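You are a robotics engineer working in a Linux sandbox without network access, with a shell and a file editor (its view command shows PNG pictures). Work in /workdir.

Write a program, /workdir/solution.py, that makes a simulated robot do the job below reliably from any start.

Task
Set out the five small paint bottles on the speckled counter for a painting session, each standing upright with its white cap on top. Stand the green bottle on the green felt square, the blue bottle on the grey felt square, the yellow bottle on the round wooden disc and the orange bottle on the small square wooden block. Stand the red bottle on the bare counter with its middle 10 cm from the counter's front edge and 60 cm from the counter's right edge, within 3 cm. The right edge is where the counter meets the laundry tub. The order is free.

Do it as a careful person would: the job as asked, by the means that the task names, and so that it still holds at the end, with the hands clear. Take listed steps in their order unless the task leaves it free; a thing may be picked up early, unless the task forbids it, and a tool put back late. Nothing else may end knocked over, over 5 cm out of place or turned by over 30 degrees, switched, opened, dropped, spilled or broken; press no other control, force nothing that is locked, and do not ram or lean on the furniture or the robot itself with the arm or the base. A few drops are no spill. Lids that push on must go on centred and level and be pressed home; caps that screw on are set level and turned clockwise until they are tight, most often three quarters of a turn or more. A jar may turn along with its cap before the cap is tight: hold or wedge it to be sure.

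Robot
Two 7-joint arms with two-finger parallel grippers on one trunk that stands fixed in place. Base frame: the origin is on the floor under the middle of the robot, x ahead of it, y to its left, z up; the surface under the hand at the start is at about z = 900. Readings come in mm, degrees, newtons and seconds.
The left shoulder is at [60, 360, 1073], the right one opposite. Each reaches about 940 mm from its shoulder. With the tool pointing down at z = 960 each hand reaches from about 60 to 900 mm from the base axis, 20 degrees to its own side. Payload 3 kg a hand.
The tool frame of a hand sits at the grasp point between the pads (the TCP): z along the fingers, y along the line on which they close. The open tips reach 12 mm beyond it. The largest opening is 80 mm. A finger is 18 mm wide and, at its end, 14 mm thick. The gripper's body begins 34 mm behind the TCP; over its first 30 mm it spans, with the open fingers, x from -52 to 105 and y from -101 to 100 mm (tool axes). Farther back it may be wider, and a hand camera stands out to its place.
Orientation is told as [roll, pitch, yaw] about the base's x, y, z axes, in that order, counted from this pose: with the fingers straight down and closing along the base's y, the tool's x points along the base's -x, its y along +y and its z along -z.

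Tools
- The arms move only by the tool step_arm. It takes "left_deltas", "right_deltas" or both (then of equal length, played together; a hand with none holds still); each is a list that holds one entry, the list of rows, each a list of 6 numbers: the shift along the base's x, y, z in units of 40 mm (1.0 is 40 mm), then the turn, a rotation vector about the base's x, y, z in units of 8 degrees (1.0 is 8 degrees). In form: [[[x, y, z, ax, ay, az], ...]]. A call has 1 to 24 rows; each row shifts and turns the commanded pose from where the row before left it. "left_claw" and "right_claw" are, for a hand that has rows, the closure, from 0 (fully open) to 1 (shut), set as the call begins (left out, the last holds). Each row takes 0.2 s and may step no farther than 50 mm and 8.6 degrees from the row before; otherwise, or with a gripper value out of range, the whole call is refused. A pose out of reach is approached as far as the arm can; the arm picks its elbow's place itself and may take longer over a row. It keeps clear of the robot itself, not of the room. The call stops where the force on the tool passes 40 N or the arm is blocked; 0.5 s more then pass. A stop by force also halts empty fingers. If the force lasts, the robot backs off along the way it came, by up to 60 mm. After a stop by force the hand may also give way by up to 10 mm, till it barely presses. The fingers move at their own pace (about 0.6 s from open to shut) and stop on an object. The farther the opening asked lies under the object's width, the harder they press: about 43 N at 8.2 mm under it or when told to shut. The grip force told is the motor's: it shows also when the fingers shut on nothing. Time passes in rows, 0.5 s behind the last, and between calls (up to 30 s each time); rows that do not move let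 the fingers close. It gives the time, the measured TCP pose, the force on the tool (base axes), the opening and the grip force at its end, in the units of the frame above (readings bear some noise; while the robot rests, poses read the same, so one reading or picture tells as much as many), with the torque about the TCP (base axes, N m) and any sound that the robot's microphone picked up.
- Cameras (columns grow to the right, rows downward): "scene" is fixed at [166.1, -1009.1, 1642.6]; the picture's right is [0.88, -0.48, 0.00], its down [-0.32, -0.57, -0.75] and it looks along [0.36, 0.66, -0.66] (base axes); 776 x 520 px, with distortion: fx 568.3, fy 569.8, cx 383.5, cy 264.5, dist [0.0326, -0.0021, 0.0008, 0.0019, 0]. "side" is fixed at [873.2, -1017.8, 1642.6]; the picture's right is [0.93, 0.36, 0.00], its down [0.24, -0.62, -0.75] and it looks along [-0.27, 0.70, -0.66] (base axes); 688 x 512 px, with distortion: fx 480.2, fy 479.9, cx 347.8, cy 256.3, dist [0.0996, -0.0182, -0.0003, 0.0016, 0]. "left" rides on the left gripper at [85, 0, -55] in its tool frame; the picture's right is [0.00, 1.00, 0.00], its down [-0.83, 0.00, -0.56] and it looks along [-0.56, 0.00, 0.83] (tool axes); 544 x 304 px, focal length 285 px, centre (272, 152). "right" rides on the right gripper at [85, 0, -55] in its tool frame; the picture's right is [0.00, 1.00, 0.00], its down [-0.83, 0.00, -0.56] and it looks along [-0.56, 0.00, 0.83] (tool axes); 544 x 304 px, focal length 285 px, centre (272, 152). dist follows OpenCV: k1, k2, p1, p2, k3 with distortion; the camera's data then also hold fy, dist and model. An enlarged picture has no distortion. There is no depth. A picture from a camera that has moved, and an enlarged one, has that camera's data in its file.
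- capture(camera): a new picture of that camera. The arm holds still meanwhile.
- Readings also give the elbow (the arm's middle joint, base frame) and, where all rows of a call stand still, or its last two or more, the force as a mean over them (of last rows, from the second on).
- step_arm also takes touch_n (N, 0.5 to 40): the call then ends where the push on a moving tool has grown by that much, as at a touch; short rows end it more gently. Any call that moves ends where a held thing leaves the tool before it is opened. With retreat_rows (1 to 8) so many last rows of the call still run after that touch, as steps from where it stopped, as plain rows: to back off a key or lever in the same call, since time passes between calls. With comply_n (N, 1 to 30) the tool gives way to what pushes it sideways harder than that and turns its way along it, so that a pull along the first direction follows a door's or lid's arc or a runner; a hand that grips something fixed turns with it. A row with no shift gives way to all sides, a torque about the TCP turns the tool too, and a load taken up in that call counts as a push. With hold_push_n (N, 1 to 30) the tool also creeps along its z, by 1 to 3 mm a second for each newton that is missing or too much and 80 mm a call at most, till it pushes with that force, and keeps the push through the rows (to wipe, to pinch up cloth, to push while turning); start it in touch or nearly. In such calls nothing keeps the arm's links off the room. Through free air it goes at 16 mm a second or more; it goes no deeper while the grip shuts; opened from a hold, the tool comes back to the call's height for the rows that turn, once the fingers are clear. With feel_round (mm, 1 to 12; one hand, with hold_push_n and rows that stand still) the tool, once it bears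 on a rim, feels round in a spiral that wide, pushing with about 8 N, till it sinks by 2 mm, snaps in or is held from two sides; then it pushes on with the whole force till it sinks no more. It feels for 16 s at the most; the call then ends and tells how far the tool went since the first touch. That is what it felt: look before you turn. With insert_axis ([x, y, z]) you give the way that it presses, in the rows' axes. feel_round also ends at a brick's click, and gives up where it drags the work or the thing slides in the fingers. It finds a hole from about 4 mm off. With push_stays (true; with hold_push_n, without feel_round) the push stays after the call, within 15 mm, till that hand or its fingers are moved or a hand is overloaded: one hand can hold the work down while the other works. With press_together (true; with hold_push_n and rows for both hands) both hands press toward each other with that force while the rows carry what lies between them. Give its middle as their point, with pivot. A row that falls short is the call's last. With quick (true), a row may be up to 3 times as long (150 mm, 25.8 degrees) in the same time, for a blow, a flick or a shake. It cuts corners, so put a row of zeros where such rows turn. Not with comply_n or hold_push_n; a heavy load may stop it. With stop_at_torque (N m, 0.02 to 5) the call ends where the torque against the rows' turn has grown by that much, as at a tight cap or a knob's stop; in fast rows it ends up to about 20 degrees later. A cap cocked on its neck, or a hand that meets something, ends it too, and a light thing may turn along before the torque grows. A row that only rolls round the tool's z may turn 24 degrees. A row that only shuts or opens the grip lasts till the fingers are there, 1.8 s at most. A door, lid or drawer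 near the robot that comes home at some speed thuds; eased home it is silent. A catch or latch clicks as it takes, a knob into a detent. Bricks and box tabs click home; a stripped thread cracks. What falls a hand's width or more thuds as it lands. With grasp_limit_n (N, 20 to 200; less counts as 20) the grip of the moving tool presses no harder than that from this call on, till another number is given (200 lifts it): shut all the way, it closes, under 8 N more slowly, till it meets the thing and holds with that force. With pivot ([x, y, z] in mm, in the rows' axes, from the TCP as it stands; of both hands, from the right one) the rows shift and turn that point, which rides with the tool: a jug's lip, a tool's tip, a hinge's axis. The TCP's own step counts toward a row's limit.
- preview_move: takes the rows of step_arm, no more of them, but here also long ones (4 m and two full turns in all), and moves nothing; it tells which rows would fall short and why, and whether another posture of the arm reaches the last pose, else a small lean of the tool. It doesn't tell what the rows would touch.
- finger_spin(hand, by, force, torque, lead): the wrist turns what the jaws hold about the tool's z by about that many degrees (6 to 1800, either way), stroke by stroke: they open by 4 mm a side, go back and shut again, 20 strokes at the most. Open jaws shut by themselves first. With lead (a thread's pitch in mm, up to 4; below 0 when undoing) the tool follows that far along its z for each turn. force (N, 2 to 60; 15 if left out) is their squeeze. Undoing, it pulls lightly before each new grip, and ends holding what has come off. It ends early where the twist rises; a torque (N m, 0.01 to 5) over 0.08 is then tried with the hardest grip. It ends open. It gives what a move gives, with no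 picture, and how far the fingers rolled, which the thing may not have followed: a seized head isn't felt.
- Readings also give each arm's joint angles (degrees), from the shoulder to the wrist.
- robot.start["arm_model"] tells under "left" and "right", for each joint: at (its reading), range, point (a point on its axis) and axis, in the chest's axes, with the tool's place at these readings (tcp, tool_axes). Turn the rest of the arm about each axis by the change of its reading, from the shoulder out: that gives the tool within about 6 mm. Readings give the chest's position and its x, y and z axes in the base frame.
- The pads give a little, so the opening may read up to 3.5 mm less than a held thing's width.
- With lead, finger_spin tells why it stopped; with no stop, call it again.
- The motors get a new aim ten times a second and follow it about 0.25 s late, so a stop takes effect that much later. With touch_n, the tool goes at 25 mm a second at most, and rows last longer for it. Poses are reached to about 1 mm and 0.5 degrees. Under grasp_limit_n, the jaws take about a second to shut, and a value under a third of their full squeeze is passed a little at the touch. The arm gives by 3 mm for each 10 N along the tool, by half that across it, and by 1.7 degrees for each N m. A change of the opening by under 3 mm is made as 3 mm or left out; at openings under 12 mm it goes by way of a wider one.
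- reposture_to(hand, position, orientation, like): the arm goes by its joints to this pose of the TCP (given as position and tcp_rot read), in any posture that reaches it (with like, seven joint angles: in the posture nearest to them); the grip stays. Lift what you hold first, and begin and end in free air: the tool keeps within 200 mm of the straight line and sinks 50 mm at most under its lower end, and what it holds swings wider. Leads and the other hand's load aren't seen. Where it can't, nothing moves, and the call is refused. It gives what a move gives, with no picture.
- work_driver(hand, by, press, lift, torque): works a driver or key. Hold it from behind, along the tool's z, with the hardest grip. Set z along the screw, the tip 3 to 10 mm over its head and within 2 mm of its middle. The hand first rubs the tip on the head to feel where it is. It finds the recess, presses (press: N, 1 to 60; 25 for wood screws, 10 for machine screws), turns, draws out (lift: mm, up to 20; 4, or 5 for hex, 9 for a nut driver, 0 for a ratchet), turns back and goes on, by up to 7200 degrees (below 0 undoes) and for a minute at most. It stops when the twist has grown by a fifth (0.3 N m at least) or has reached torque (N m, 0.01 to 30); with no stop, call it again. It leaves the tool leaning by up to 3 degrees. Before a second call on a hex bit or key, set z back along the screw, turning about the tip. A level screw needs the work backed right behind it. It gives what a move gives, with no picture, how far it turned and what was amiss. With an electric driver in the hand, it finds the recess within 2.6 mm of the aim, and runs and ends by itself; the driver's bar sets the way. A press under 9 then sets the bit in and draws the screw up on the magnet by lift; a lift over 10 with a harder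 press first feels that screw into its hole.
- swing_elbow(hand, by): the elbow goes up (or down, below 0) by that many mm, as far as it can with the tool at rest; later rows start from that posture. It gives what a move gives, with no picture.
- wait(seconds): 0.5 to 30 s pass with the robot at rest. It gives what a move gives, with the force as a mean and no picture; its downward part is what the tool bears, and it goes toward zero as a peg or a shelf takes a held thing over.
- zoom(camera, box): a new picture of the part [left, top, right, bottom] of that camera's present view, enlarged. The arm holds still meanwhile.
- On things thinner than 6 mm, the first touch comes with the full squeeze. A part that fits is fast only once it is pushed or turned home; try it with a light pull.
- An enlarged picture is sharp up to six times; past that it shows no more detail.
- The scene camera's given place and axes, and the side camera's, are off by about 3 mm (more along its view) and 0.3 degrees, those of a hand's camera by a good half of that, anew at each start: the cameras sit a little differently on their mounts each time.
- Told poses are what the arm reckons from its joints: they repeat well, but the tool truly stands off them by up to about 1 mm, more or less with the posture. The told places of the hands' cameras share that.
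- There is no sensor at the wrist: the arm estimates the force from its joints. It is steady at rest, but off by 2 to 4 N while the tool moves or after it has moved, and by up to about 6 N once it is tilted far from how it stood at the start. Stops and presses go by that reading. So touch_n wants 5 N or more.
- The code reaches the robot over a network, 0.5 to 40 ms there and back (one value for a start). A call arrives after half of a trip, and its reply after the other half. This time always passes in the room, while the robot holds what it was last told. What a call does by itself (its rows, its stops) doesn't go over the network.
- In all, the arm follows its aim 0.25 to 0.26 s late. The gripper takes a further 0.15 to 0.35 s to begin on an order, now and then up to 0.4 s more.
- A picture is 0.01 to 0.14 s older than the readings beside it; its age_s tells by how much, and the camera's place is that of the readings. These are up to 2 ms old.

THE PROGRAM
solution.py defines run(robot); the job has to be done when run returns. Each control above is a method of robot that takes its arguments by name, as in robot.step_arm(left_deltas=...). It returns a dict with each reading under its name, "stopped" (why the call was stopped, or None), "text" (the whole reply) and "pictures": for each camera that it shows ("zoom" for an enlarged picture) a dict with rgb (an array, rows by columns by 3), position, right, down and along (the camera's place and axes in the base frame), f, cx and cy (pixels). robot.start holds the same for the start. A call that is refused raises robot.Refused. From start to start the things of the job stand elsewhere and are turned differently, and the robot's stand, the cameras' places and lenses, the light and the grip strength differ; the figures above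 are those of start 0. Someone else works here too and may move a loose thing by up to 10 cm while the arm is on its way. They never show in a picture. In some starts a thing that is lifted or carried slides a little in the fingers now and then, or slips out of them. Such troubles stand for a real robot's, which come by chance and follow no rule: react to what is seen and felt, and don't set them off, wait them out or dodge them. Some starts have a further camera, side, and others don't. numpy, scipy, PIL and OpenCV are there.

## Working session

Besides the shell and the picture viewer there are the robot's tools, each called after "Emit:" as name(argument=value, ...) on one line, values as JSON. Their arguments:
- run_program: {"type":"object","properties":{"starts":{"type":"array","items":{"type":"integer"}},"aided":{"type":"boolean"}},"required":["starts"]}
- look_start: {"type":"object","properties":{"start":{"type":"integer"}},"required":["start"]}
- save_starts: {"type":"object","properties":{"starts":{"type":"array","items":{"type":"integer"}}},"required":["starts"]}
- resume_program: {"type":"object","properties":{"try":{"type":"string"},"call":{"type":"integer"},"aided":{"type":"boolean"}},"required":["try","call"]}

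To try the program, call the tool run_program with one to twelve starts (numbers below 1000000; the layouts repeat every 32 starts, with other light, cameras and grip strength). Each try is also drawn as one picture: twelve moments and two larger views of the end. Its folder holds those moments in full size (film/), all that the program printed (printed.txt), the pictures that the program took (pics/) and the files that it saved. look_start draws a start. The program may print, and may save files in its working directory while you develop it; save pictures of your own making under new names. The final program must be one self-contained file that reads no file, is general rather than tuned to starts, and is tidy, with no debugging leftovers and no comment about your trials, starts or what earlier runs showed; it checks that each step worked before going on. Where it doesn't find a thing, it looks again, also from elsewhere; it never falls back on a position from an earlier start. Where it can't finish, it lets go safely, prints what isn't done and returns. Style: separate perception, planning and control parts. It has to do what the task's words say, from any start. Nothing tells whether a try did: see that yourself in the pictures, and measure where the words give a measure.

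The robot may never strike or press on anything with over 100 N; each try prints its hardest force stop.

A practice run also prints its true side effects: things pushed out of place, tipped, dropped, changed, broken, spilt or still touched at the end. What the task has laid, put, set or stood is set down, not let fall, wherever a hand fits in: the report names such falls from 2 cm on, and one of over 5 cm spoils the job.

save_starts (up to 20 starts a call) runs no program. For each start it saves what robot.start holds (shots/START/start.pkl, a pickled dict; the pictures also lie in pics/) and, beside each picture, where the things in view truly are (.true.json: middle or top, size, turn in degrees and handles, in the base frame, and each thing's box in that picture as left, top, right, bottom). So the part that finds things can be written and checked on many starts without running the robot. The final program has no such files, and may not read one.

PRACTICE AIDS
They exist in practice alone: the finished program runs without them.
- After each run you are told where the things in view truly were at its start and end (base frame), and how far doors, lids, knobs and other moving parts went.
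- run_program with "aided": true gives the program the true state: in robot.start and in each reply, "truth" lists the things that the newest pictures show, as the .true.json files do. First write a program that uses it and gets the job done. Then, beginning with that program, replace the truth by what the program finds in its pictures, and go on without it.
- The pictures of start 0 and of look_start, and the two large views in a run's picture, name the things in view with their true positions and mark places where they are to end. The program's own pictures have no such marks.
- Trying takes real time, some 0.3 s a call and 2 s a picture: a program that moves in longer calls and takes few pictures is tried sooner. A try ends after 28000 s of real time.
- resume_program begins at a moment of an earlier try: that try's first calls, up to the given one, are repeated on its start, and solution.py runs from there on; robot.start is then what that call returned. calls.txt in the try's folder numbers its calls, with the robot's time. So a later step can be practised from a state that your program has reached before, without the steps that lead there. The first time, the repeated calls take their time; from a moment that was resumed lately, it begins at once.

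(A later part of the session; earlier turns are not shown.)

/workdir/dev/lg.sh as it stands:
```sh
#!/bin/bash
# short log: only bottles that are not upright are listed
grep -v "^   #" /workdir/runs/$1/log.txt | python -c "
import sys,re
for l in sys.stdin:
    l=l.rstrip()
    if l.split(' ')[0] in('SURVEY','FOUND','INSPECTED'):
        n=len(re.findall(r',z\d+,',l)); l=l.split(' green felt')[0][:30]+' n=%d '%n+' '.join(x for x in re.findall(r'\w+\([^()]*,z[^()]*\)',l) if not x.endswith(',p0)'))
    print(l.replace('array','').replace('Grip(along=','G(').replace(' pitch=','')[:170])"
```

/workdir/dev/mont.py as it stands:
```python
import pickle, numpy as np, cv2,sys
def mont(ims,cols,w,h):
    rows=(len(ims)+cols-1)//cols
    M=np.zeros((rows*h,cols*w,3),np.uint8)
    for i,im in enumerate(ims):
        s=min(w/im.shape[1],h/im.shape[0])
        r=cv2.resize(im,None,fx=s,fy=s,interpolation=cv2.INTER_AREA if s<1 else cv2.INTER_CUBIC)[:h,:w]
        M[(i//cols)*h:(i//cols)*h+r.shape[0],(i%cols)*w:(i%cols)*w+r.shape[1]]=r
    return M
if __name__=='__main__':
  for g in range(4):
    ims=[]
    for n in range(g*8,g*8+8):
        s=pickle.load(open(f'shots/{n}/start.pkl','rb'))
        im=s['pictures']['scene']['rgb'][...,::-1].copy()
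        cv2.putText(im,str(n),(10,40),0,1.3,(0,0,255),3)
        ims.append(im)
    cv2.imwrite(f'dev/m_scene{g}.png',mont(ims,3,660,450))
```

Emit:
run_program(starts=[10,12,4,22,27,30], aided=true)

```text
start 10: the program ran to its end; ended at 432 s after 338 calls; force stops 0; side effects: none; picture: runs/015_start10/film.png
truly, at the start (base frame, mm): paint bottle middle [550.0, 222.0, 949.0], turned -49.0 degrees; felt patch middle [649.0, 347.0, 903.0], turned 175.0 degrees; paint bottle middle [661.0, 221.0, 949.0], turned -155.0 degrees; felt patch middle [540.0, 319.0, 903.0], turned -16.0 degrees; paint bottle middle [562.0, -214.0, 949.0], turned -93.0 degrees; wooden blank middle [581.0, -305.0, 904.0], turned -91.0 degrees; paint bottle middle [620.0, -190.0, 949.0], turned 0.0 degrees; printing block middle [668.0, -33.0, 912.0], turned 85.0 degrees; paint bottle middle [597.0, 64.0, 949.0], turned -117.0 degrees; dye counter top top [600.0, -110.0, 900.0], turned -90.0 degrees; batik wax pot dial middle [752.0, 290.0, 932.0], turned to 0.0 degrees (shut 0.0, open 140.0); magnifier light middle [562.0, 456.0, 969.0], turned -90.0 degrees; spare battery middle [680.0, 440.0, 925.0], turned 0.0 degrees; magnifier light switch middle [562.0, 462.0, 920.0], turned to -10.0 degrees (shut -10.0, open 10.0); hot plate dial middle [657.0, -320.0, 939.0], turned to 0.0 degrees (shut 0.0, open 160.0); flat battery middle [680.0, 480.0, 925.0], turned 0.0 degrees
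truly, at the end (base frame, mm): paint bottle middle [647.0, 350.0, 955.0], turned 26.0 degrees; felt patch middle [649.0, 347.0, 903.0], turned 175.0 degrees; paint bottle middle [538.0, 319.0, 955.0], turned -20.0 degrees; felt patch middle [540.0, 319.0, 903.0], turned -16.0 degrees; paint bottle middle [583.0, -303.0, 957.0], turned -79.0 degrees; wooden blank middle [581.0, -305.0, 904.0], turned -91.0 degrees; paint bottle middle [671.0, -33.0, 973.0], turned 0.0 degrees; printing block middle [668.0, -33.0, 912.0], turned 85.0 degrees; paint bottle middle [582.0, -132.0, 949.0], turned -146.0 degrees; dye counter top top [600.0, -110.0, 900.0], turned -90.0 degrees; magnifier light middle [562.0, 456.0, 969.0], turned -90.0 degrees; magnifier light switch middle [562.0, 462.0, 920.0], turned to -10.0 degrees (shut -10.0, open 10.0); spare battery middle [680.0, 440.0, 925.0], turned 0.0 degrees; flat battery middle [680.0, 480.0, 925.0], turned 0.0 degrees; batik wax pot dial middle [752.0, 290.0, 932.0], turned to 0.0 degrees (shut 0.0, open 140.0); batik wax pot middle [835.0, 290.0, 955.0], turned -90.0 degrees
truly, parts that move: batik wax pot dial turns from 0 (shut) to 140 (open) degrees: 0 at the start, 0 to 0 on the way, 0 at the end; magnifier light switch turns from -10 (shut) to 10 (open) degrees: -10 at the start, -10 to -10 on the way, -10 at the end; hot plate dial turns from 0 (shut) to 160 (open) degrees: 0 at the start, 0 to 0 on the way, 0 at the end; ultrasonic cleaner start key slides from 0 (shut) to 3 (open) mm: -0 at the start, -0 to -0 on the way, -0 at the end; ultrasonic cleaner lid turns from 0 (shut) to 95 (open) degrees: -0 at the start, -0 to -0 on the way, -0 at the end; wool wash bottle pump slides from 0 (shut) to 16 (open)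 mm: -0 at the start, -0 to -0 on the way, -0 at the end; kettle switch turns from 0 (shut) to 14 (open) degrees: 0 at the start, 0 to 0 on the way, 0 at the end; kettle lid turns from 0 (shut) to 82 (open) degrees: -0 at the start, -0 to -0 on the way, -0 at the end
Interrupted: staged drop
Interrupted: stopped in row 1 (left hand): the held thing left the tool; the commanded pose is now the measured one
Interrupted: stopped in row 5 (left hand): the held thing left the tool; the commanded pose is now the measured one
Interrupted: stopped in row 4 (right hand): the held thing left the tool; the commanded pose is now the measured one
Interrupted: not where expected: red
All five bottles stand on their places.
calls 338 shots 82 clock 432.4 cpu 47

start 12: the program ran to its end; ended at 462 s after 337 calls; force stops 0; side effects: none; picture: runs/015_start12/film.png
truly, at the start (base frame, mm): paint bottle middle [530.0, 270.0, 949.0], turned 0.0 degrees; felt patch middle [681.0, 414.0, 903.0], turned 78.0 degrees; paint bottle middle [670.0, 280.0, 949.0], turned 0.0 degrees; felt patch middle [539.0, 349.0, 903.0], turned 80.0 degrees; paint bottle middle [544.0, -120.0, 949.0], turned -98.0 degrees; wooden blank middle [524.0, -275.0, 904.0], turned 178.0 degrees; paint bottle middle [613.0, -132.0, 949.0], turned 79.0 degrees; printing block middle [673.0, -24.0, 912.0], turned 143.0 degrees; paint bottle middle [563.0, 154.0, 949.0], turned 170.0 degrees; dye counter top top [600.0, -60.0, 900.0], turned -90.0 degrees; dye pot middle [810.0, -220.0, 1035.0], turned -90.0 degrees; hot plate dial middle [657.0, -270.0, 939.0], turned to 0.0 degrees (shut 0.0, open 160.0); batik wax pot dial middle [752.0, 340.0, 932.0], turned to 0.0 degrees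 (shut 0.0, open 140.0); magnifier light middle [562.0, 506.0, 969.0], turned -90.0 degrees; dye jug middle [570.0, -420.0, 972.0], turned -90.0 degrees; spare battery middle [680.0, 490.0, 925.0], turned 0.0 degrees
truly, at the end (base frame, mm): paint bottle middle [684.0, 414.0, 955.0], turned 60.0 degrees; felt patch middle [681.0, 414.0, 903.0], turned 78.0 degrees; paint bottle middle [536.0, 344.0, 955.0], turned -55.0 degrees; felt patch middle [534.0, 342.0, 903.0], turned 74.0 degrees; paint bottle middle [524.0, -275.0, 957.0], turned -59.0 degrees; wooden blank middle [524.0, -275.0, 904.0], turned 178.0 degrees; paint bottle middle [674.0, -23.0, 973.0], turned 83.0 degrees; printing block middle [673.0, -24.0, 912.0], turned 143.0 degrees; paint bottle middle [579.0, -82.0, 949.0], turned 160.0 degrees; dye counter top top [600.0, -60.0, 900.0], turned -90.0 degrees; magnifier light middle [562.0, 506.0, 969.0], turned -90.0 degrees; magnifier light switch middle [562.0, 512.0, 920.0], turned to -10.0 degrees (shut -10.0, open 10.0); spare battery middle [680.0, 490.0, 925.0], turned 0.0 degrees; flat battery middle [680.0, 530.0, 925.0], turned 0.0 degrees; batik wax pot dial middle [752.0, 340.0, 932.0], turned to 0.0 degrees (shut 0.0, open 140.0); brass cleaner jug middle [620.0, 710.0, 972.0], turned -90.0 degrees
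truly, parts that move: hot plate dial turns from 0 (shut) to 160 (open) degrees: 0 at the start, 0 to 0 on the way, 0 at the end; batik wax pot dial turns from 0 (shut) to 140 (open) degrees: 0 at the start, 0 to 0 on the way, 0 at the end; ultrasonic cleaner start key slides from 0 (shut) to 3 (open) mm: -0 at the start, -0 to -0 on the way, -0 at the end; magnifier light switch turns from -10 (shut) to 10 (open) degrees: -10 at the start, -10 to -10 on the way, -10 at the end; wool wash bottle pump slides from 0 (shut) to 16 (open) mm: -0 at the start, -0 to -0 on the way, -0 at the end; kettle switch turns from 0 (shut) to 14 (open) degrees: 0 at the start, 0 to 0 on the way, 0 at the end; kettle lid turns from 0 (shut) to 82 (open) degrees: -0 at the start, -0 to -0 on the way, -0 at the end; ultrasonic cleaner lid turns from 0 (shut) to 95 (open) degrees: -0 at the start, -0 to -0 on the way, -0 at the end
Interrupted: staged drop
Interrupted: staged drop
Interrupted: not where expected: red
All five bottles stand on their places.
calls 337 shots 81 clock 462.2 cpu 39

start 4: the program ran to its end; ended at 458 s after 350 calls; force stops 1, the hardest at 50 N; side effects: none; picture: runs/015_start4/film.png
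truly, at the start (base frame, mm): paint bottle middle [509.0, -249.0, 949.0], turned -82.0 degrees; felt patch middle [648.0, -279.0, 903.0], turned 87.0 degrees; paint bottle middle [580.0, -345.0, 949.0], turned 49.0 degrees; felt patch middle [442.0, -327.0, 903.0], turned 170.0 degrees; paint bottle middle [229.0, -542.0, 949.0], turned 174.0 degrees; wooden blank middle [170.0, -665.0, 904.0], turned -45.0 degrees; paint bottle middle [269.0, -608.0, 949.0], turned -45.0 degrees; printing block middle [356.0, -552.0, 912.0], turned -71.0 degrees; paint bottle middle [389.0, -431.0, 949.0], turned -45.0 degrees; dye counter top top [311.0, -537.0, 900.0], turned -135.0 degrees; magnifier light middle [684.0, -111.0, 969.0], turned -135.0 degrees; magnifier light switch middle [688.0, -106.0, 920.0], turned to -10.0 degrees (shut -10.0, open 10.0); ultrasonic cleaner start key middle [505.0, -561.0, 942.0], slid to -0.0 (shut 0.0, open 3.0); ultrasonic cleaner lid middle [601.0, -586.0, 999.0], turned to -0.0 degrees (shut 0.0, open 95.0); spare battery middle [757.0, -205.0, 925.0], turned -45.0 degrees; ultrasonic cleaner middle [592.0, -578.0, 948.0], turned -135.0 degrees
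truly, at the end (base frame, mm): paint bottle middle [649.0, -279.0, 955.0], turned -130.0 degrees; felt patch middle [648.0, -279.0, 903.0], turned 87.0 degrees; paint bottle middle [445.0, -326.0, 955.0], turned -28.0 degrees; felt patch middle [444.0, -326.0, 903.0], turned 170.0 degrees; paint bottle middle [171.0, -667.0, 957.0], turned 175.0 degrees; wooden blank middle [170.0, -665.0, 904.0], turned -45.0 degrees; paint bottle middle [356.0, -554.0, 973.0], turned -65.0 degrees; printing block middle [356.0, -552.0, 912.0], turned -71.0 degrees; paint bottle middle [285.0, -526.0, 949.0], turned -74.0 degrees; dye counter top top [311.0, -537.0, 900.0], turned -135.0 degrees; magnifier light middle [686.0, -110.0, 969.0], turned -135.0 degrees; magnifier light switch middle [690.0, -105.0, 920.0], turned to -10.0 degrees (shut -10.0, open 10.0); spare battery middle [757.0, -205.0, 925.0], turned -45.0 degrees; batik wax pot dial middle [702.0, -362.0, 932.0], turned to 0.0 degrees (shut 0.0, open 140.0); flat battery middle [785.0, -177.0, 925.0], turned -45.0 degrees; batik wax pot middle [760.0, -421.0, 955.0], turned -135.0 degrees
truly, parts that move: magnifier light switch turns from -10 (shut) to 10 (open) degrees: -10 at the start, -10 to -10 on the way, -10 at the end; ultrasonic cleaner start key slides from 0 (shut) to 3 (open) mm: -0 at the start, -0 to -0 on the way, -0 at the end; ultrasonic cleaner lid turns from 0 (shut) to 95 (open) degrees: -0 at the start, -0 to -0 on the way, -0 at the end; batik wax pot dial turns from 0 (shut) to 140 (open) degrees: 0 at the start, 0 to 0 on the way, 0 at the end; label printer print key slides from 0 (shut) to 3 (open) mm: -0 at the start, -0 to -0 on the way, -0 at the end; hot plate dial turns from 0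 (shut) to 160 (open) degrees: 0 at the start, 0 to 0 on the way, 0 at the end; wool wash bottle pump slides from 0 (shut) to 16 (open) mm: -0 at the start, -0 to -0 on the way, -0 at the end; kettle switch turns from 0 (shut) to 14 (open) degrees: 0 at the start, 0 to 0 on the way, 0 at the end
Interrupted: staged drop
Interrupted: staged drop
Interrupted: stopped in row 6 (right hand): the force on the tool passed its limit at 50 N (the readings are from after the stop); the commanded pose is now the measured one
Interrupted: stopped in row 5 (right hand): the held thing left the tool; the commanded pose is now the measured one
Interrupted: stopped in row 6 (right hand): the held thing left the tool; the commanded pose is now the measured one
All five bottles stand on their places.
calls 350 shots 81 clock 457.7 cpu 40

start 22: the program ran to its end; ended at 375 s after 282 calls; force stops 0; side effects: none; picture: runs/015_start22/film.png
truly, at the start (base frame, mm): paint bottle middle [472.0, -258.0, 949.0], turned 172.0 degrees; felt patch middle [665.0, -268.0, 903.0], turned 93.0 degrees; paint bottle middle [588.0, -334.0, 949.0], turned 130.0 degrees; felt patch middle [580.0, -198.0, 903.0], turned -45.0 degrees; paint bottle middle [198.0, -551.0, 949.0], turned -45.0 degrees; wooden blank middle [155.0, -648.0, 904.0], turned 102.0 degrees; paint bottle middle [269.0, -608.0, 949.0], turned -45.0 degrees; printing block middle [533.0, -452.0, 912.0], turned -123.0 degrees; paint bottle middle [419.0, -381.0, 949.0], turned 144.0 degrees; dye counter top top [311.0, -537.0, 900.0], turned -135.0 degrees; ultrasonic cleaner start key middle [505.0, -561.0, 942.0], slid to -0.0 (shut 0.0, open 3.0); ultrasonic cleaner lid middle [601.0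, -586.0, 999.0], turned to -0.0 degrees (shut 0.0, open 95.0); magnifier light switch middle [688.0, -105.0, 920.0], turned to -10.0 degrees (shut -10.0, open 10.0); magnifier light middle [685.0, -111.0, 969.0], turned -135.0 degrees; ultrasonic cleaner middle [592.0, -578.0, 948.0], turned -135.0 degrees; dye pot middle [347.0, -799.0, 1035.0], turned -135.0 degrees
truly, at the end (base frame, mm): paint bottle middle [666.0, -267.0, 955.0], turned -178.0 degrees; felt patch middle [666.0, -268.0, 903.0], turned 93.0 degrees; paint bottle middle [582.0, -197.0, 955.0], turned 129.0 degrees; felt patch middle [580.0, -198.0, 903.0], turned -45.0 degrees; paint bottle middle [155.0, -648.0, 957.0], turned 155.0 degrees; wooden blank middle [155.0, -648.0, 904.0], turned 102.0 degrees; paint bottle middle [534.0, -452.0, 973.0], turned 42.0 degrees; printing block middle [533.0, -451.0, 912.0], turned -123.0 degrees; paint bottle middle [283.0, -538.0, 949.0], turned 138.0 degrees; dye counter top top [311.0, -537.0, 900.0], turned -135.0 degrees; magnifier light middle [685.0, -111.0, 969.0], turned -135.0 degrees; magnifier light switch middle [688.0, -105.0, 920.0], turned to -10.0 degrees (shut -10.0, open 10.0); spare battery middle [757.0, -205.0, 925.0], turned -45.0 degrees; flat battery middle [785.0, -176.0, 925.0], turned -45.0 degrees; batik wax pot dial middle [702.0, -362.0, 932.0], turned to 0.0 degrees (shut 0.0, open 140.0); batik wax pot middle [760.0, -420.0, 955.0], turned -135.0 degrees
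truly, parts that move: ultrasonic cleaner start key slides from 0 (shut) to 3 (open) mm: -0 at the start, -0 to -0 on the way, -0 at the end; ultrasonic cleaner lid turns from 0 (shut) to 95 (open) degrees: -0 at the start, -0 to -0 on the way, -0 at the end; magnifier light switch turns from -10 (shut) to 10 (open) degrees: -10 at the start, -10 to -10 on the way, -10 at the end; batik wax pot dial turns from 0 (shut) to 140 (open) degrees: 0 at the start, 0 to 0 on the way, 0 at the end; label printer print key slides from 0 (shut) to 3 (open) mm: -0 at the start, -0 to -0 on the way, -0 at the end; hot plate dial turns from 0 (shut) to 160 (open) degrees: 0 at the start, 0 to 0 on the way, 0 at the end; wool wash bottle pump slides from 0 (shut) to 16 (open) mm: -0 at the start, -0 to -0 on the way, -0 at the end; kettle switch turns from 0 (shut) to 14 (open) degrees: 0 at the start, 0 to 0 on the way, 0 at the end
Interrupted: staged drop
Interrupted: staged drop
Interrupted: not where expected: green
All five bottles stand on their places.
calls 282 shots 68 clock 375.4 cpu 35

start 27: the program ran to its end; ended at 356 s after 253 calls; force stops 0; side effects: paint tipped; paint was dropped, not set down; picture: runs/015_start27/film.png
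truly, at the start (base frame, mm): paint bottle middle [520.0, 223.0, 949.0], turned -1.0 degrees; felt patch middle [617.0, 336.0, 903.0], turned -163.0 degrees; paint bottle middle [670.0, 230.0, 949.0], turned 0.0 degrees; felt patch middle [545.0, 119.0, 903.0], turned -32.0 degrees; paint bottle middle [536.0, -176.0, 949.0], turned 36.0 degrees; wooden blank middle [525.0, -296.0, 904.0], turned -33.0 degrees; paint bottle middle [620.0, -190.0, 949.0], turned 0.0 degrees; printing block middle [642.0, 78.0, 912.0], turned -177.0 degrees; paint bottle middle [580.0, 20.0, 949.0], turned 0.0 degrees; dye counter top top [600.0, -110.0, 900.0], turned -90.0 degrees; batik wax pot dial middle [752.0, 290.0, 932.0], turned to 0.0 degrees (shut 0.0, open 140.0); magnifier light middle [562.0, 456.0, 969.0], turned -90.0 degrees; spare battery middle [680.0, 440.0, 925.0], turned 0.0 degrees; magnifier light switch middle [562.0, 462.0, 920.0], turned to -10.0 degrees (shut -10.0, open 10.0); hot plate dial middle [657.0, -320.0, 939.0], turned to 0.0 degrees (shut 0.0, open 160.0); flat battery middle [680.0, 480.0, 925.0], turned 0.0 degrees
truly, at the end (base frame, mm): paint bottle middle [617.0, 336.0, 955.0], turned 39.0 degrees; felt patch middle [617.0, 336.0, 903.0], turned -163.0 degrees; paint bottle middle [546.0, 119.0, 955.0], turned 0.0 degrees; felt patch middle [545.0, 119.0, 903.0], turned -33.0 degrees; paint bottle middle [561.0, -362.0, 916.0], turned -33.0 degrees; wooden blank middle [525.0, -297.0, 904.0], turned -34.0 degrees; paint bottle middle [645.0, 76.0, 973.0], turned 0.0 degrees; printing block middle [642.0, 78.0, 912.0], turned -177.0 degrees; paint bottle middle [580.0, -129.0, 949.0], turned 126.0 degrees; dye counter top top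 [600.0, -110.0, 900.0], turned -90.0 degrees; magnifier light middle [562.0, 456.0, 969.0], turned -90.0 degrees; magnifier light switch middle [562.0, 462.0, 920.0], turned to -10.0 degrees (shut -10.0, open 10.0); spare battery middle [680.0, 440.0, 925.0], turned 0.0 degrees; flat battery middle [680.0, 480.0, 925.0], turned 0.0 degrees; batik wax pot dial middle [752.0, 290.0, 932.0], turned to 0.0 degrees (shut 0.0, open 140.0); batik wax pot middle [835.0, 290.0, 955.0], turned -90.0 degrees
truly, parts that move: batik wax pot dial turns from 0 (shut) to 140 (open) degrees: 0 at the start, 0 to 0 on the way, 0 at the end; magnifier light switch turns from -10 (shut) to 10 (open) degrees: -10 at the start, -10 to -10 on the way, -10 at the end; hot plate dial turns from 0 (shut) to 160 (open) degrees: 0 at the start, 0 to 0 on the way, 0 at the end; ultrasonic cleaner start key slides from 0 (shut) to 3 (open) mm: -0 at the start, -0 to -0 on the way, -0 at the end; ultrasonic cleaner lid turns from 0 (shut) to 95 (open) degrees: -0 at the start, -0 to -0 on the way, -0 at the end; wool wash bottle pump slides from 0 (shut) to 16 (open) mm: -0 at the start, -0 to -0 on the way, -0 at the end; kettle switch turns from 0 (shut) to 14 (open) degrees: 0 at the start, 0 to 0 on the way, 0 at the end; kettle lid turns from 0 (shut) to 82 (open) degrees: -0 at the start, -0 to -0 on the way, -0 at the end
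Interrupted: staged drop
Interrupted: staged drop
Interrupted: seen from close by, there is no room for the hand
Not done: the yellow bottle is not known to stand on its place.
calls 253 shots 60 clock 356.1 cpu 42

start 30: the program ran to its end; ended at 431 s after 347 calls; force stops 0; side effects: paint tipped; paint on the floor; paint was dropped, not set down; picture: runs/015_start30/film.png
truly, at the start (base frame, mm): paint bottle middle [521.0, 216.0, 949.0], turned 153.0 degrees; felt patch middle [690.0, 312.0, 903.0], turned 93.0 degrees; paint bottle middle [670.0, 230.0, 949.0], turned 0.0 degrees; felt patch middle [563.0, 306.0, 903.0], turned -78.0 degrees; paint bottle middle [530.0, -200.0, 949.0], turned 0.0 degrees; wooden blank middle [521.0, -294.0, 904.0], turned -97.0 degrees; paint bottle middle [606.0, -223.0, 949.0], turned -98.0 degrees; printing block middle [616.0, 146.0, 912.0], turned 93.0 degrees; paint bottle middle [565.0, 10.0, 949.0], turned 127.0 degrees; dye counter top top [600.0, -110.0, 900.0], turned -90.0 degrees; dye pot middle [810.0, -270.0, 1035.0], turned -90.0 degrees; batik wax pot dial middle [752.0, 290.0, 932.0], turned to 0.0 degrees (shut 0.0, open 140.0); hot plate dial middle [657.0, -320.0, 939.0], turned to 0.0 degrees (shut 0.0, open 160.0); magnifier light middle [562.0, 456.0, 969.0], turned -90.0 degrees; ultrasonic cleaner start key middle [754.0, 10.0, 942.0], slid to -0.0 (shut 0.0, open 3.0); magnifier light switch middle [562.0, 462.0, 920.0], turned to -10.0 degrees (shut -10.0, open 10.0)
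truly, at the end (base frame, mm): paint bottle middle [692.0, 311.0, 955.0], turned -12.0 degrees; felt patch middle [690.0, 312.0, 903.0], turned 93.0 degrees; paint bottle middle [564.0, 306.0, 955.0], turned -11.0 degrees; felt patch middle [563.0, 306.0, 903.0], turned -78.0 degrees; paint bottle middle [401.0, -102.0, 16.0], turned 153.0 degrees; wooden blank middle [521.0, -294.0, 904.0], turned -97.0 degrees; paint bottle middle [619.0, 146.0, 973.0], turned -98.0 degrees; printing block middle [616.0, 146.0, 912.0], turned 93.0 degrees; paint bottle middle [581.0, -131.0, 949.0], turned 127.0 degrees; dye counter top top [600.0, -110.0, 900.0], turned -90.0 degrees; magnifier light middle [562.0, 456.0, 969.0], turned -90.0 degrees; magnifier light switch middle [562.0, 462.0, 920.0], turned to -10.0 degrees (shut -10.0, open 10.0); spare battery middle [680.0, 440.0, 925.0], turned 0.0 degrees; flat battery middle [680.0, 480.0, 925.0], turned 0.0 degrees; batik wax pot dial middle [752.0, 290.0, 932.0], turned to 0.0 degrees (shut 0.0, open 140.0); dye jug middle [570.0, -470.0, 972.0], turned -90.0 degrees
truly, parts that move: batik wax pot dial turns from 0 (shut) to 140 (open) degrees: 0 at the start, 0 to 0 on the way, 0 at the end; hot plate dial turns from 0 (shut) to 160 (open) degrees: 0 at the start, 0 to 0 on the way, 0 at the end; ultrasonic cleaner start key slides from 0 (shut) to 3 (open) mm: -0 at the start, -0 to -0 on the way, -0 at the end; magnifier light switch turns from -10 (shut) to 10 (open) degrees: -10 at the start, -10 to -10 on the way, -10 at the end; ultrasonic cleaner lid turns from 0 (shut) to 95 (open) degrees: -0 at the start, -0 to -0 on the way, -0 at the end; wool wash bottle pump slides from 0 (shut) to 16 (open) mm: -0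 at the start, -0 to -0 on the way, -0 at the end; kettle switch turns from 0 (shut) to 14 (open) degrees: 0 at the start, 0 to 0 on the way, 0 at the end; kettle lid turns from 0 (shut) to 82 (open) degrees: -0 at the start, -0 to -0 on the way, -0 at the end
Interrupted: staged drop
Interrupted: staged drop
Interrupted: stopped in row 6 (left hand): the arm was blocked (hand on something outside); the commanded pose is now the measured one
Not done: the yellow bottle is not known to stand on its place.
calls 347 shots 91 clock 430.6 cpu 69
```

```bash
cd /workdir && for r in 4 27 30; do echo "== $r"; dev/lg.sh 015_start$r; done; grep -n -B8 -A6 "passed its limit" runs/015_start4/log.txt | cut -c1-240 | head -40; grep -n -B8 -A8 "was blocked" runs/015_start30/log.txt | cut -c1-240 | head -40
```

```text
== 4
SURVEY cpu 19 Counter(origin=a n=9 
CHOSE cpu 0.5 ('blue', 'right', 'G73,0', '[580 -345 973 y0 p0]', '[443 -328 979 y0 p0]', 'z1024', ([29., 38.]))
STAGED drop blue
PRINT Interrupted: staged drop
FIND_AGAIN {'blue'}
FOUND cpu 2 n=9 blue(83,930,z916,y130,p90)
CHOSE cpu 0.7 ('green', 'right', 'G73,0', '[511 -249 973 y-50 p0]', '[473 -466 973 y-60 p0]', 'z1018', ([64., 32.]))
STAGED drop green
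PRINT Interrupted: staged drop
FIND_AGAIN {'green'}
FOUND cpu 2 n=9 blue(83,930,z916,y130,p90) green(132,996,z916,y77,p90)
CHOSE cpu 0.7 ('green', 'right', 'G45,-90', '[581 -278 920 y77 p0]', '[602 -166 920 y140 p0]', 'z1005', ([ 30., -10.]))
PRINT Interrupted: stopped in row 6 (right hand): the force on the tool passed its limit at 50 N (the readings are from after the stop); the commanded pose is now the mea
FIND_AGAIN {'green'}
FOUND cpu 2 n=9 blue(83,930,z916,y130,p90) green(131,995,z916,y77,p90)
CHOSE cpu 0.2 ('blue', 'right', 'G68,-50', '[488 -271 920 y130 p40]', '[555 -425 968 y-40 p-50]', 'z1013', ([100.,  26.]))
CHOSE cpu 1.6 ('green', 'right', 'G68,-90', '[586 -256 920 y77 p0]', '[538 -273 920 y-20 p0]', 'z965', ([58., 65.]))
CHOSE cpu 0.2 ('green', 'right', 'G68,-50', '[538 -273 920 y-20 p40]', '[532 -236 968 y-20 p-50]', 'z1013', ([40., 82.]))
CHOSE cpu 0.4 ('green', 'right', 'G73,0', '[536 -237 973 y20 p0]', '[650 -280 979 y20 p0]', 'z1024', ([83., 24.]))
PRINT Interrupted: stopped in row 5 (right hand): the held thing left the tool; the commanded pose is now the measured one
FIND_AGAIN {'green'}
FOUND cpu 2 n=9 
CHOSE cpu 0.4 ('green', 'right', 'G73,0', '[537 -236 973 y20 p0]', '[650 -280 979 y20 p0]', 'z1024', ([82., 24.]))
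CHOSE cpu 0.4 ('orange', 'right', 'G73,0', '[270 -608 973 y-30 p0]', '[357 -553 997 y-50 p0]', 'z1042', ([17., 25.]))
CHOSE cpu 0.4 ('blue', 'right', 'G73,0', '[556 -426 973 y-50 p0]', '[443 -328 979 y-50 p0]', 'z1024', ([18., 30.]))
CHOSE cpu 0.3 ('red', 'right', 'G73,0', '[390 -432 973 y20 p0]', '[284 -524 973 y-10 p0]', 'z1018', ([55., 14.]))
CHOSE cpu 0.0 ('yellow', 'right', 'G73,-15', '[230 -542 973 y50 p-15]', '[171 -665 981 y-100 p-15]', 'z1026', ([31., 26.]))
PRINT Interrupted: stopped in row 6 (right hand): the held thing left the tool; the commanded pose is now the measured one
FIND_AGAIN {'yellow'}
FOUND cpu 2 n=9 
CHOSE cpu 0.1 ('yellow', 'right', 'G73,0', '[233 -564 973 y-120 p0]', '[171 -665 981 y-100 p0]', 'z1026', ([15., 18.]))
CHOSE cpu 0.0 None
INSPECTED set() n=9 
CHOSE cpu 0.0 None
PRINT All five bottles stand on their places.
PRINT calls 350 shots 81 clock 457.7 cpu 40
== 27
SURVEY cpu 24 Counter(origin=a n=9 
CHOSE cpu 0.9 ('blue', 'left', 'G73,0', '[667 229 973 y-20 p0]', '[544 118 979 y-20 p0]', 'z1024', ([32., 46.]))
CHOSE cpu 0.7 ('yellow', 'right', 'G73,0', '[536 -177 973 y-30 p0]', '[525 -297 981 y-30 p0]', 'z1026', ([31., 31.]))
STAGED drop yellow
PRINT Interrupted: staged drop
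FIND_AGAIN {'yellow'}
FOUND cpu 2 n=9 yellow(83,366,z916,y237,p90)
CHOSE cpu 0.9 ('red', 'right', 'G73,0', '[578 18 973 y-20 p0]', '[578 -127 973 y-50 p0]', 'z1018', ([42., 26.]))
STAGED drop red
PRINT Interrupted: staged drop
FIND_AGAIN {'red'}
FOUND cpu 3 n=9 yellow(83,366,z916,y237,p90) red(76,666,z916,y131,p90)
CHOSE cpu 0.5 ('red', 'right', 'G68,-50', '[541 -47 920 y131 p40]', '[548 -31 968 y80 p-50]', 'z1013', ([51., 38.]))
PRINT Interrupted: seen from close by, there is no room for the hand
CHOSE cpu 2.8 ('red', 'left', 'G22,90', '[573 -80 920 y-48 p0]', '[578 -30 920 y20 p0]', 'z965', ([52., 35.]))
CHOSE cpu 0.5 ('red', 'left', 'G68,-50', '[534 -44 920 y-160 p40]', '[548 -38 968 y-60 p-50]', 'z1013', ([99., 56.]))
CHOSE cpu 0.9 ('red', 'right', 'G73,0', '[548 -39 973 y-30 p0]', '[578 -127 973 y-50 p0]', 'z1018', ([104.,  26.]))
CHOSE cpu 0.4 ('orange', 'right', 'G73,0', '[619 -191 973 y-10 p0]', '[640 77 997 y-10 p0]', 'z1042', ([17., 63.]))
CHOSE cpu 0.3 ('green', 'left', 'G73,0', '[518 223 973 y50 p0]', '[616 336 979 y90 p0]', 'z1024', ([29., 12.]))
CHOSE cpu 0.2 None
INSPECTED set() n=9 yellow(82,366,z916,y237,p90)
CHOSE cpu 0.2 None
PRINT Not done: the yellow bottle is not known to stand on its place.
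PRINT calls 253 shots 60 clock 356.1 cpu 42
== 30
SURVEY cpu 20 Counter(origin=a n=9 
CHOSE cpu 0.8 ('green', 'left', 'G73,0', '[519 214 973 y10 p0]', '[689 311 979 y10 p0]', 'z1024', ([85., 22.]))
STAGED drop green
PRINT Interrupted: staged drop
FIND_AGAIN {'green'}
FOUND cpu 3 n=9 green(114,977,z916,y355,p90)
CHOSE cpu 1.1 ('green', 'left', 'G22,-90', '[566 248 920 y-5 p0]', '[549 216 920 y-120 p0]', 'z1005', ([50., 23.]))
CHOSE cpu 0.2 ('green', 'left', 'G68,-50', '[523 180 920 y-121 p40]', '[549 196 968 y-60 p-50]', 'z1013', ([28., 54.]))
CHOSE cpu 0.8 ('green', 'left', 'G73,0', '[550 195 973 y10 p0]', '[689 311 979 y10 p0]', 'z1024', ([102.,  22.]))
CHOSE cpu 0.8 ('yellow', 'right', 'G73,0', '[530 -202 973 y-20 p0]', '[521 -296 981 y-20 p0]', 'z1026', ([31., 24.]))
STAGED drop yellow
PRINT Interrupted: staged drop
FIND_AGAIN {'yellow'}
PRINT Interrupted: stopped in row 6 (left hand): the arm was blocked (hand on something outside); the commanded pose is now the measured one
CHOSE cpu 0.8 ('red', 'right', 'G73,0', '[565 8 973 y-20 p0]', '[580 -131 973 y-20 p0]', 'z1018', ([110.,  25.]))
CHOSE cpu 0.3 ('blue', 'left', 'G73,0', '[669 228 973 y60 p0]', '[562 305 979 y50 p0]', 'z1024', ([28., 33.]))
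CHOSE cpu 0.3 ('orange', 'right', 'G73,0', '[606 -225 973 y-20 p0]', '[615 145 997 y-20 p0]', 'z1042', ([23., 86.]))
CHOSE cpu 0.2 None
INSPECTED {'yellow'} n=9 yellow(61,103,z916,y196,p90)
FIND_AGAIN {'yellow'}
FOUND cpu 9 n=8 
CHOSE cpu 0.0 None
PRINT Not done: the yellow bottle is not known to stand on its place.
PRINT calls 347 shots 91 clock 430.6 cpu 69
89-   #108 t130 right 6 rows  -> [581.3, -277.6, 979.6] [0.2, 0.0, 76.5] w 60.2 F [0.6, -0.8, -1.1]  
90-   #109 shot 26 right
91-   #110 t131 right 1 rows  -> [580.2, -275.7, 980.5] [0.2, 0.0, 77.9] w 60.2 F [0.5, -0.3, 0.0]  
92-   #111 t134 right 13 rows {'touch_n': 8} -> [579.9, -274.4, 919.7] [-0.5, -0.2, 77.9] w 60.2 F [0.4, 0.5, -0.3]  
93-   #112 t136 right 1 rows {'right_claw': 1.0} -> [580.0, -274.4, 919.8] [-0.5, -0.2, 77.9] w 30.4 F [0.5, 0.5, -0.4]  
94-   #114 t139 right 8 rows  -> [579.8, -274.0, 1004.2] [0.2, 0.0, 77.9] w 30.4 F [-0.2, 1.5, -2.1]  
95-   #115 t142 right 12 rows  -> [602.8, -166.7, 1004.5] [0.1, -0.1, 139.7] w 30.4 F [0.7, 0.1, -2.3]  
96-   #116 shot 27 right
97:   #117 t144 right 6 rows  -> [608.3, -162.9, 993.2] [-6.4, 1.9, 140.6] w 30.4 F [0.8, -0.4, 3.1] stopped in row 6 (right hand): the force on the tool passed its limit at 50 N (the readings are from after the stop); the commanded pose is
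98-   #119 t148 right 14 rows  -> [581.3, -278.3, 1005.1] [0.2, -0.1, 76.7] w 30.4 F [1.1, 0.5, -0.4]  
99-   #120 t150 right 6 rows  -> [580.7, -274.4, 959.1] [0.3, -0.1, 77.8] w 30.4 F [0.4, -0.3, -0.7]  
100-   #121 t155 right 23 rows {'touch_n': 6} -> [580.6, -274.7, 919.6] [-0.4, -0.3, 77.8] w 30.4 F [0.6, -1.0, -0.8] stopped in row 23 (right hand): the force on the tool changed by as much as was asked; the commanded pose now lies on the 
101:PRINT Interrupted: stopped in row 6 (right hand): the force on the tool passed its limit at 50 N (the readings are from after the stop); the commanded pose is now the measured one
102-   #122 t156 right 1 rows {'touch_n': 6} -> [580.1, -274.2, 919.7] [0.3, -0.2, 77.9] w 30.4 F [0.1, -1.2, 0.8]  
103-   #123 t158 right 1 rows {'right_claw': 0.25} -> [580.1, -274.3, 919.7] [0.3, -0.2, 77.8] w 59.5 F [0.8, -1.3, 0.0]  
104-   #125 t160 right 5 rows  -> [579.8, -274.2, 980.0] [-0.2, -0.4, 77.8] w 59.5 F [-0.4, -0.4, -0.6]  
105-   #126 t162 right 8 rows  -> [579.9, -274.6, 1126.6] [0.3, -0.2, 77.9] w 59.5 F [0.2, 0.7, 0.5]  
106-FIND_AGAIN {'green'}
107-   #128 t167 right 20 rows  -> [472.1, -299.9, 1168.9] [-0.1, 12.1, -45.2] w 59.5 F [2.1, 0.8, 0.4]  
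169-   #208 shot 52 left
170-   #210 t272 left 5 rows  -> [550.1, 630.9, 1168.7] [-0.1, 12.2, 0.4] w 60.3 F [-0.4, -0.4, 1.7]  
171-   #211 shot 53 left
172-   #213 t278 left 5 rows  -> [549.8, 740.2, 1167.9] [0.1, 12.1, -0.1] w 60.3 F [-0.3, -0.8, 2.4]  
173-   #214 shot 54 left
174-   #216 t280 left 5 rows  -> [550.4, 850.7, 1169.1] [0.0, 11.8, 0.3] w 60.3 F [-0.6, -0.7, 0.1]  
175-   #217 shot 55 left
176-   #218 pv left_deltas left hand would fall short: row 2, 3 (row 2: the arm is stretched; short by 22.0 mm and 2.0 degrees; no clear posture reaches the last pose from here; it does with the tool turned by [11.0, -11.0, 0.0] degrees abo
177:   #220 t283 left 6 rows  -> [465.5, 943.6, 1194.6] [-0.2, -5.2, -0.8] w 60.3 F [-0.3, 0.8, 0.7] stopped in row 6 (left hand): the arm was blocked (hand on something outside); the commanded pose is now the measured one 
178:PRINT Interrupted: stopped in row 6 (left hand): the arm was blocked (hand on something outside); the commanded pose is now the measured one
179-   #221 t287 left 14 rows  -> [329.0, 500.6, 1249.7] [0.1, -0.2, 0.4] w 60.3 F [0.4, 0.2, 1.1]  
180-CHOSE cpu 0.8 ('red', 'right', 'G73,0', '[565 8 973 y-20 p0]', '[580 -131 973 y-20 p0]', 'z1018', array([110.,  25.]))
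181-   #223 t291 right 16 rows  -> [565.5, 7.5, 1126.4] [0.0, 0.2, -19.9] w 59.8 F [-0.4, 0.9, 0.0]  
182-   #224 shot 56 right
183-   #225 t292 right 4 rows  -> [564.8, 7.7, 1033.9] [0.0, -0.4, -20.0] w 59.8 F [-1.7, 1.6, -0.9]  
184-   #226 shot 57 right
185-   #227 t293 right 1 rows  -> [564.2, 9.3, 1032.2] [0.3, 0.2, -20.1] w 59.8 F [-0.4, 0.3, -0.4]  
186-   #228 t296 right 12 rows {'touch_n': 8} -> [564.5, 9.3, 973.8] [-0.4, 0.1, -20.0] w 59.8 F [-0.6, 1.4, 0.6]  
```

View /workdir/runs/015_start27/film.png

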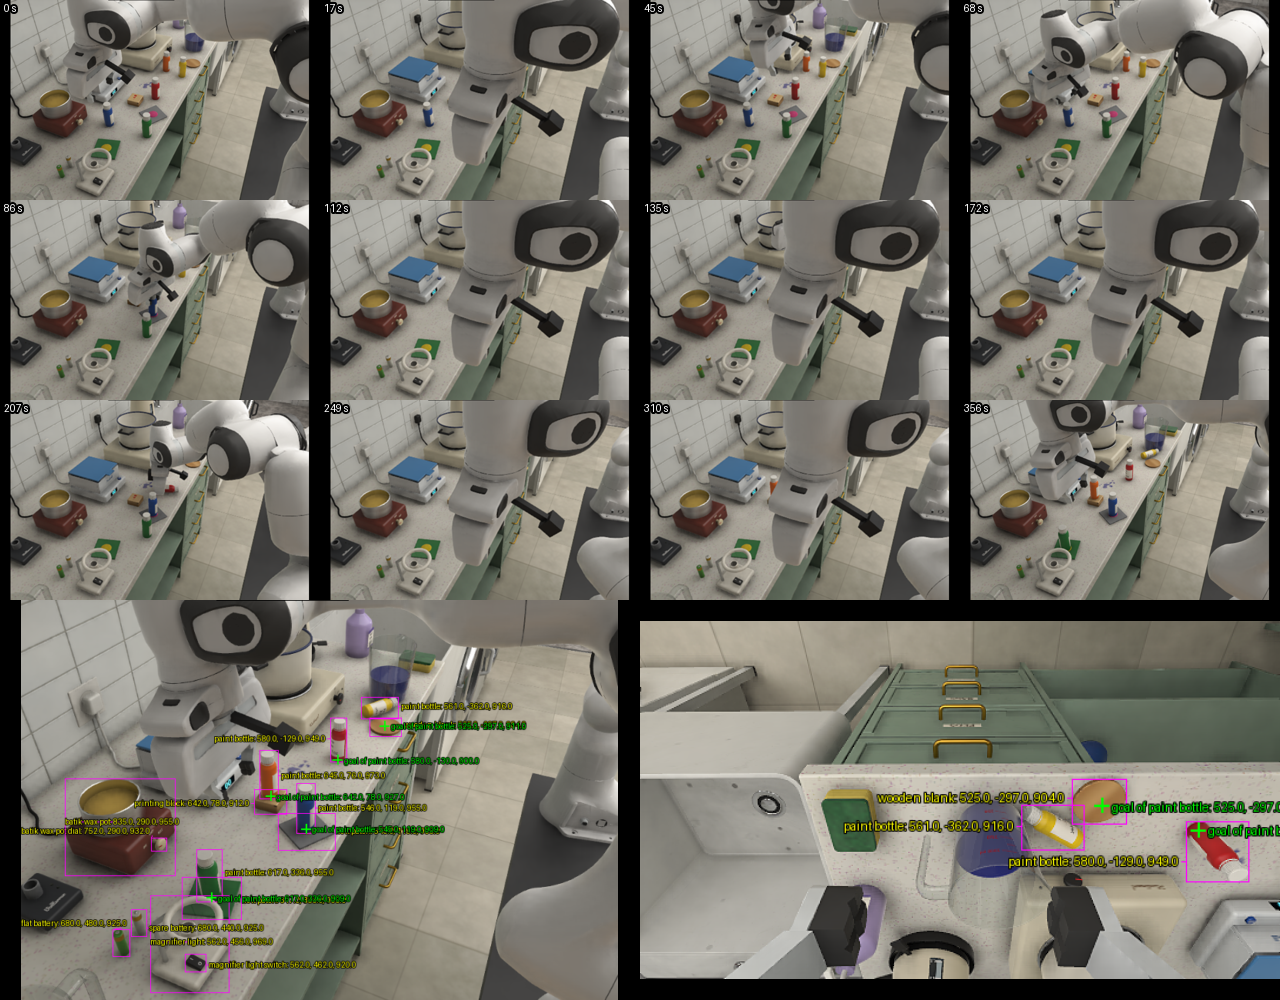

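```bash
cd /workdir && cat dev/shots.py | head -30; python dev/shots.py 015_start30 53 54 55 && sed -n 150,180p runs/015_start30/log.txt | cut -c1-200; grep SURVEY runs/01[45]_*/log.txt | sed 's/green felt.*//' | cut -c1-220; ls runs/015_start30/film
```

```text
import sys; sys.path.insert(0,'/workdir/dev')
from lib import *
from mont import mont
S=load_src('abc')
sh=load_shots(sys.argv[1]); ims=[]
PAL=np.array([(235,235,235),(150,150,150),(60,60,60),(200,200,0),(0,0,255),(0,128,255),(90,150,190),(0,255,255),(0,200,0),(255,60,0),(200,0,255),(150,110,100)],np.uint8)
for i in map(int,sys.argv[2:]):
    v=view_of(S,sh[i]); a=overlay(S,v,believed(S,sh[i]).values())[::-1,::-1].copy(); cv2.putText(a,str(i),(5,298),0,.6,(0,0,255),2)
    ims+=[v.rgb[::-1,::-1,::-1],a,(PAL[v.tones]*v.open[...,None])[::-1,::-1]]
cv2.imwrite('/workdir/dev/s.png',mont(ims,3,544,304))
   #180 shot 43 right
   #182 t232 right 5 rows  -> [552.1, -469.4, 1168.7] [0.3, 11.8, 0.0] w 59.8 F [-0.2, 0.9, -0.7]  
   #183 shot 44 right
   #185 t235 right 5 rows  -> [552.4, -578.9, 1168.0] [-0.3, 11.9, 0.3] w 59.8 F [-0.5, 0.0, 0.0]  
   #186 shot 45 right
   #188 t237 right 5 rows  -> [551.8, -689.0, 1168.2] [0.2, 12.1, 0.4] w 59.8 F [-0.6, 0.8, -1.0]  
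   #189 shot 46 right
   #191 t243 right 19 rows  -> [552.4, -28.8, 1168.4] [-0.5, 12.0, -0.4] w 59.8 F [-2.1, 0.9, -0.3]  
   #192 shot 47 right
   #193 t251 right 16 rows  -> [329.7, -500.9, 1249.9] [0.3, 0.0, 0.2] w 59.8 F [-1.0, 1.6, 0.1]  
   #195 t255 left 15 rows  -> [551.6, 80.7, 1169.0] [0.2, 11.7, 0.1] w 60.3 F [-1.1, 0.0, 1.2]  
   #196 shot 48 left
   #198 t258 left 5 rows  -> [550.2, 191.0, 1168.2] [-0.1, 12.2, 0.0] w 60.3 F [0.0, -1.8, 2.0]  
   #199 shot 49 left
   #201 t261 left 5 rows  -> [550.8, 301.1, 1168.5] [-0.1, 12.1, 0.0] w 60.3 F [-0.3, -1.8, 1.3]  
   #202 shot 50 left
   #204 t264 left 5 rows  -> [550.3, 410.8, 1168.4] [-0.1, 12.2, 0.0] w 60.3 F [0.2, 0.6, 2.1]  
   #205 shot 51 left
   #207 t268 left 5 rows  -> [551.1, 521.2, 1168.1] [0.2, 11.7, 0.1] w 60.3 F [-0.2, 0.4, 0.9]  
   #208 shot 52 left
   #210 t272 left 5 rows  -> [550.1, 630.9, 1168.7] [-0.1, 12.2, 0.4] w 60.3 F [-0.4, -0.4, 1.7]  
   #211 shot 53 left
   #213 t278 left 5 rows  -> [549.8, 740.2, 1167.9] [0.1, 12.1, -0.1] w 60.3 F [-0.3, -0.8, 2.4]  
   #214 shot 54 left
   #216 t280 left 5 rows  -> [550.4, 850.7, 1169.1] [0.0, 11.8, 0.3] w 60.3 F [-0.6, -0.7, 0.1]  
   #217 shot 55 left
   #218 pv left_deltas left hand would fall short: row 2, 3 (row 2: the arm is stretched; short by 22.0 mm and 2.0 degrees; no clear posture reaches the last pose from here; it does with the tool turn
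   #220 t283 left 6 rows  -> [465.5, 943.6, 1194.6] [-0.2, -5.2, -0.8] w 60.3 F [-0.3, 0.8, 0.7] stopped in row 6 (left hand): the arm was blocked (hand on something outside); the commanded pose is no
PRINT Interrupted: stopped in row 6 (left hand): the arm was blocked (hand on something outside); the commanded pose is now the measured one
   #221 t287 left 14 rows  -> [329.0, 500.6, 1249.7] [0.1, -0.2, 0.4] w 60.3 F [0.4, 0.2, 1.1]  
CHOSE cpu 0.8 ('red', 'right', 'G73,0', '[565 8 973 y-20 p0]', '[580 -131 973 y-20 p0]', 'z1018', array([110.,  25.]))
runs/014_start111/log.txt:SURVEY cpu 19 Counter(origin=array([ 476.1457895 , -726.95837108]), heading=np.float64(-0.09999999999999831)) True (np.float64(37.1587581609992), np.float64(1248.0518524030383)) 
runs/014_start116/log.txt:SURVEY cpu 18 Counter(origin=array([ 525.70699177, -674.62898418]), heading=np.float64(-0.1999999999999984)) True (np.float64(96.34059018205005), np.float64(1197.0150348233376)) 
runs/014_start117/log.txt:SURVEY cpu 17 Counter(origin=array([ 481.58936312, -727.95514971]), heading=np.float64(0.30000000000000204)) True (np.float64(39.2592682866333), np.float64(1250.5725090797805)) 
runs/014_start119/log.txt:SURVEY cpu 17 Counter(origin=array([ 480.09647781, -731.79555488]), heading=np.float64(0.20000000000000195)) True (np.float64(44.48898832665427), np.float64(1253.8091970034004)) 
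runs/014_start120/log.txt:SURVEY cpu 17 Counter(origin=array([ 481.73581774, -679.09471353]), heading=np.float64(0.10000000000000187)) True (np.float64(100.09636891922311), np.float64(1200.100453107447)) 
runs/014_start121/log.txt:SURVEY cpu 17 Counter(origin=array([ 518.35136303, -733.36887141]), heading=np.float64(-0.3999999999999986)) True (np.float64(40.96751444429993), np.float64(1250.3890054195795)) 
runs/014_start122/log.txt:SURVEY cpu 19 Counter(origin=array([ 518.87749493, -778.12653905]), heading=np.float64(-0.3999999999999986)) True (np.float64(86.66926519723782), np.float64(1185.9704010728701)) 
runs/014_start123/log.txt:SURVEY cpu 18 Counter(origin=array([ 482.72063837, -727.35130368]), heading=np.float64(0.10000000000000187)) True (np.float64(40.24412255185548), np.float64(1249.3576398773316)) 
runs/014_start124/log.txt:SURVEY cpu 18 Counter(origin=array([ 482.03929233, -679.91090558]), heading=np.float64(0.30000000000000204)) True (np.float64(101.11862645163028), np.float64(1201.1197794116772)) 
runs/014_start125/log.txt:SURVEY cpu 18 Counter(origin=array([ 483.16592699, -728.09350377]), heading=np.float64(0.30000000000000204)) True (np.float64(41.491709385287734), np.float64(1250.4191201793858)) 
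runs/014_start126/log.txt:SURVEY cpu 20 Counter(origin=array([ 482.0666375 , -732.12020383]), heading=np.float64(0.30000000000000204)) True (np.float64(45.325691060732275), np.float64(1145.0467447956642)) 
runs/014_start127/log.txt:SURVEY cpu 18 Counter(origin=array([ 534.77524723, -676.37219387]), heading=np.float64(0.5000000000000022)) True (np.float64(102.16197888117144), np.float64(1200.4362257123728)) 
runs/015_start10/log.txt:SURVEY cpu 22 Counter(origin=array([ 483.89220136, -731.76834256]), heading=np.float64(0.20000000000000195)) True (np.float64(43.565955510421674), np.float64(1254.0795246386683)) 
runs/015_start12/log.txt:SURVEY cpu 19 Counter(origin=array([ 480.00208754, -679.80984705]), heading=np.float64(0.20000000000000195)) True (np.float64(102.40783416282403), np.float64(1202.1203329968798)) 
runs/015_start22/log.txt:SURVEY cpu 20 Counter(origin=array([-211.78235021, -892.96786448]), heading=np.float64(-44.9)) True (np.float64(116.06906701115645), np.float64(1298.7696725020687)) 
runs/015_start27/log.txt:SURVEY cpu 24 Counter(origin=array([ 479.95648706, -727.6983047 ]), heading=np.float64(0.20000000000000195)) True (np.float64(41.08952486604957), np.float64(1251.2104267992052)) 
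runs/015_start30/log.txt:SURVEY cpu 20 Counter(origin=array([ 482.19747753, -731.78822097]), heading=np.float64(0.20000000000000195)) True (np.float64(44.285847958848976), np.float64(1143.4986989042175)) 
runs/015_start4/log.txt:SURVEY cpu 19 Counter(origin=array([-215.28248558, -884.96015511]), heading=np.float64(-45.0)) True (np.float64(111.96515498084685), np.float64(1295.7326173652461)) 
00_0s.png
01_23s.png
02_42s.png
03_72s.png
04_97s.png
05_128s.png
06_150s.png
07_189s.png
08_235s.png
09_296s.png
10_355s.png
11_431s.png
```

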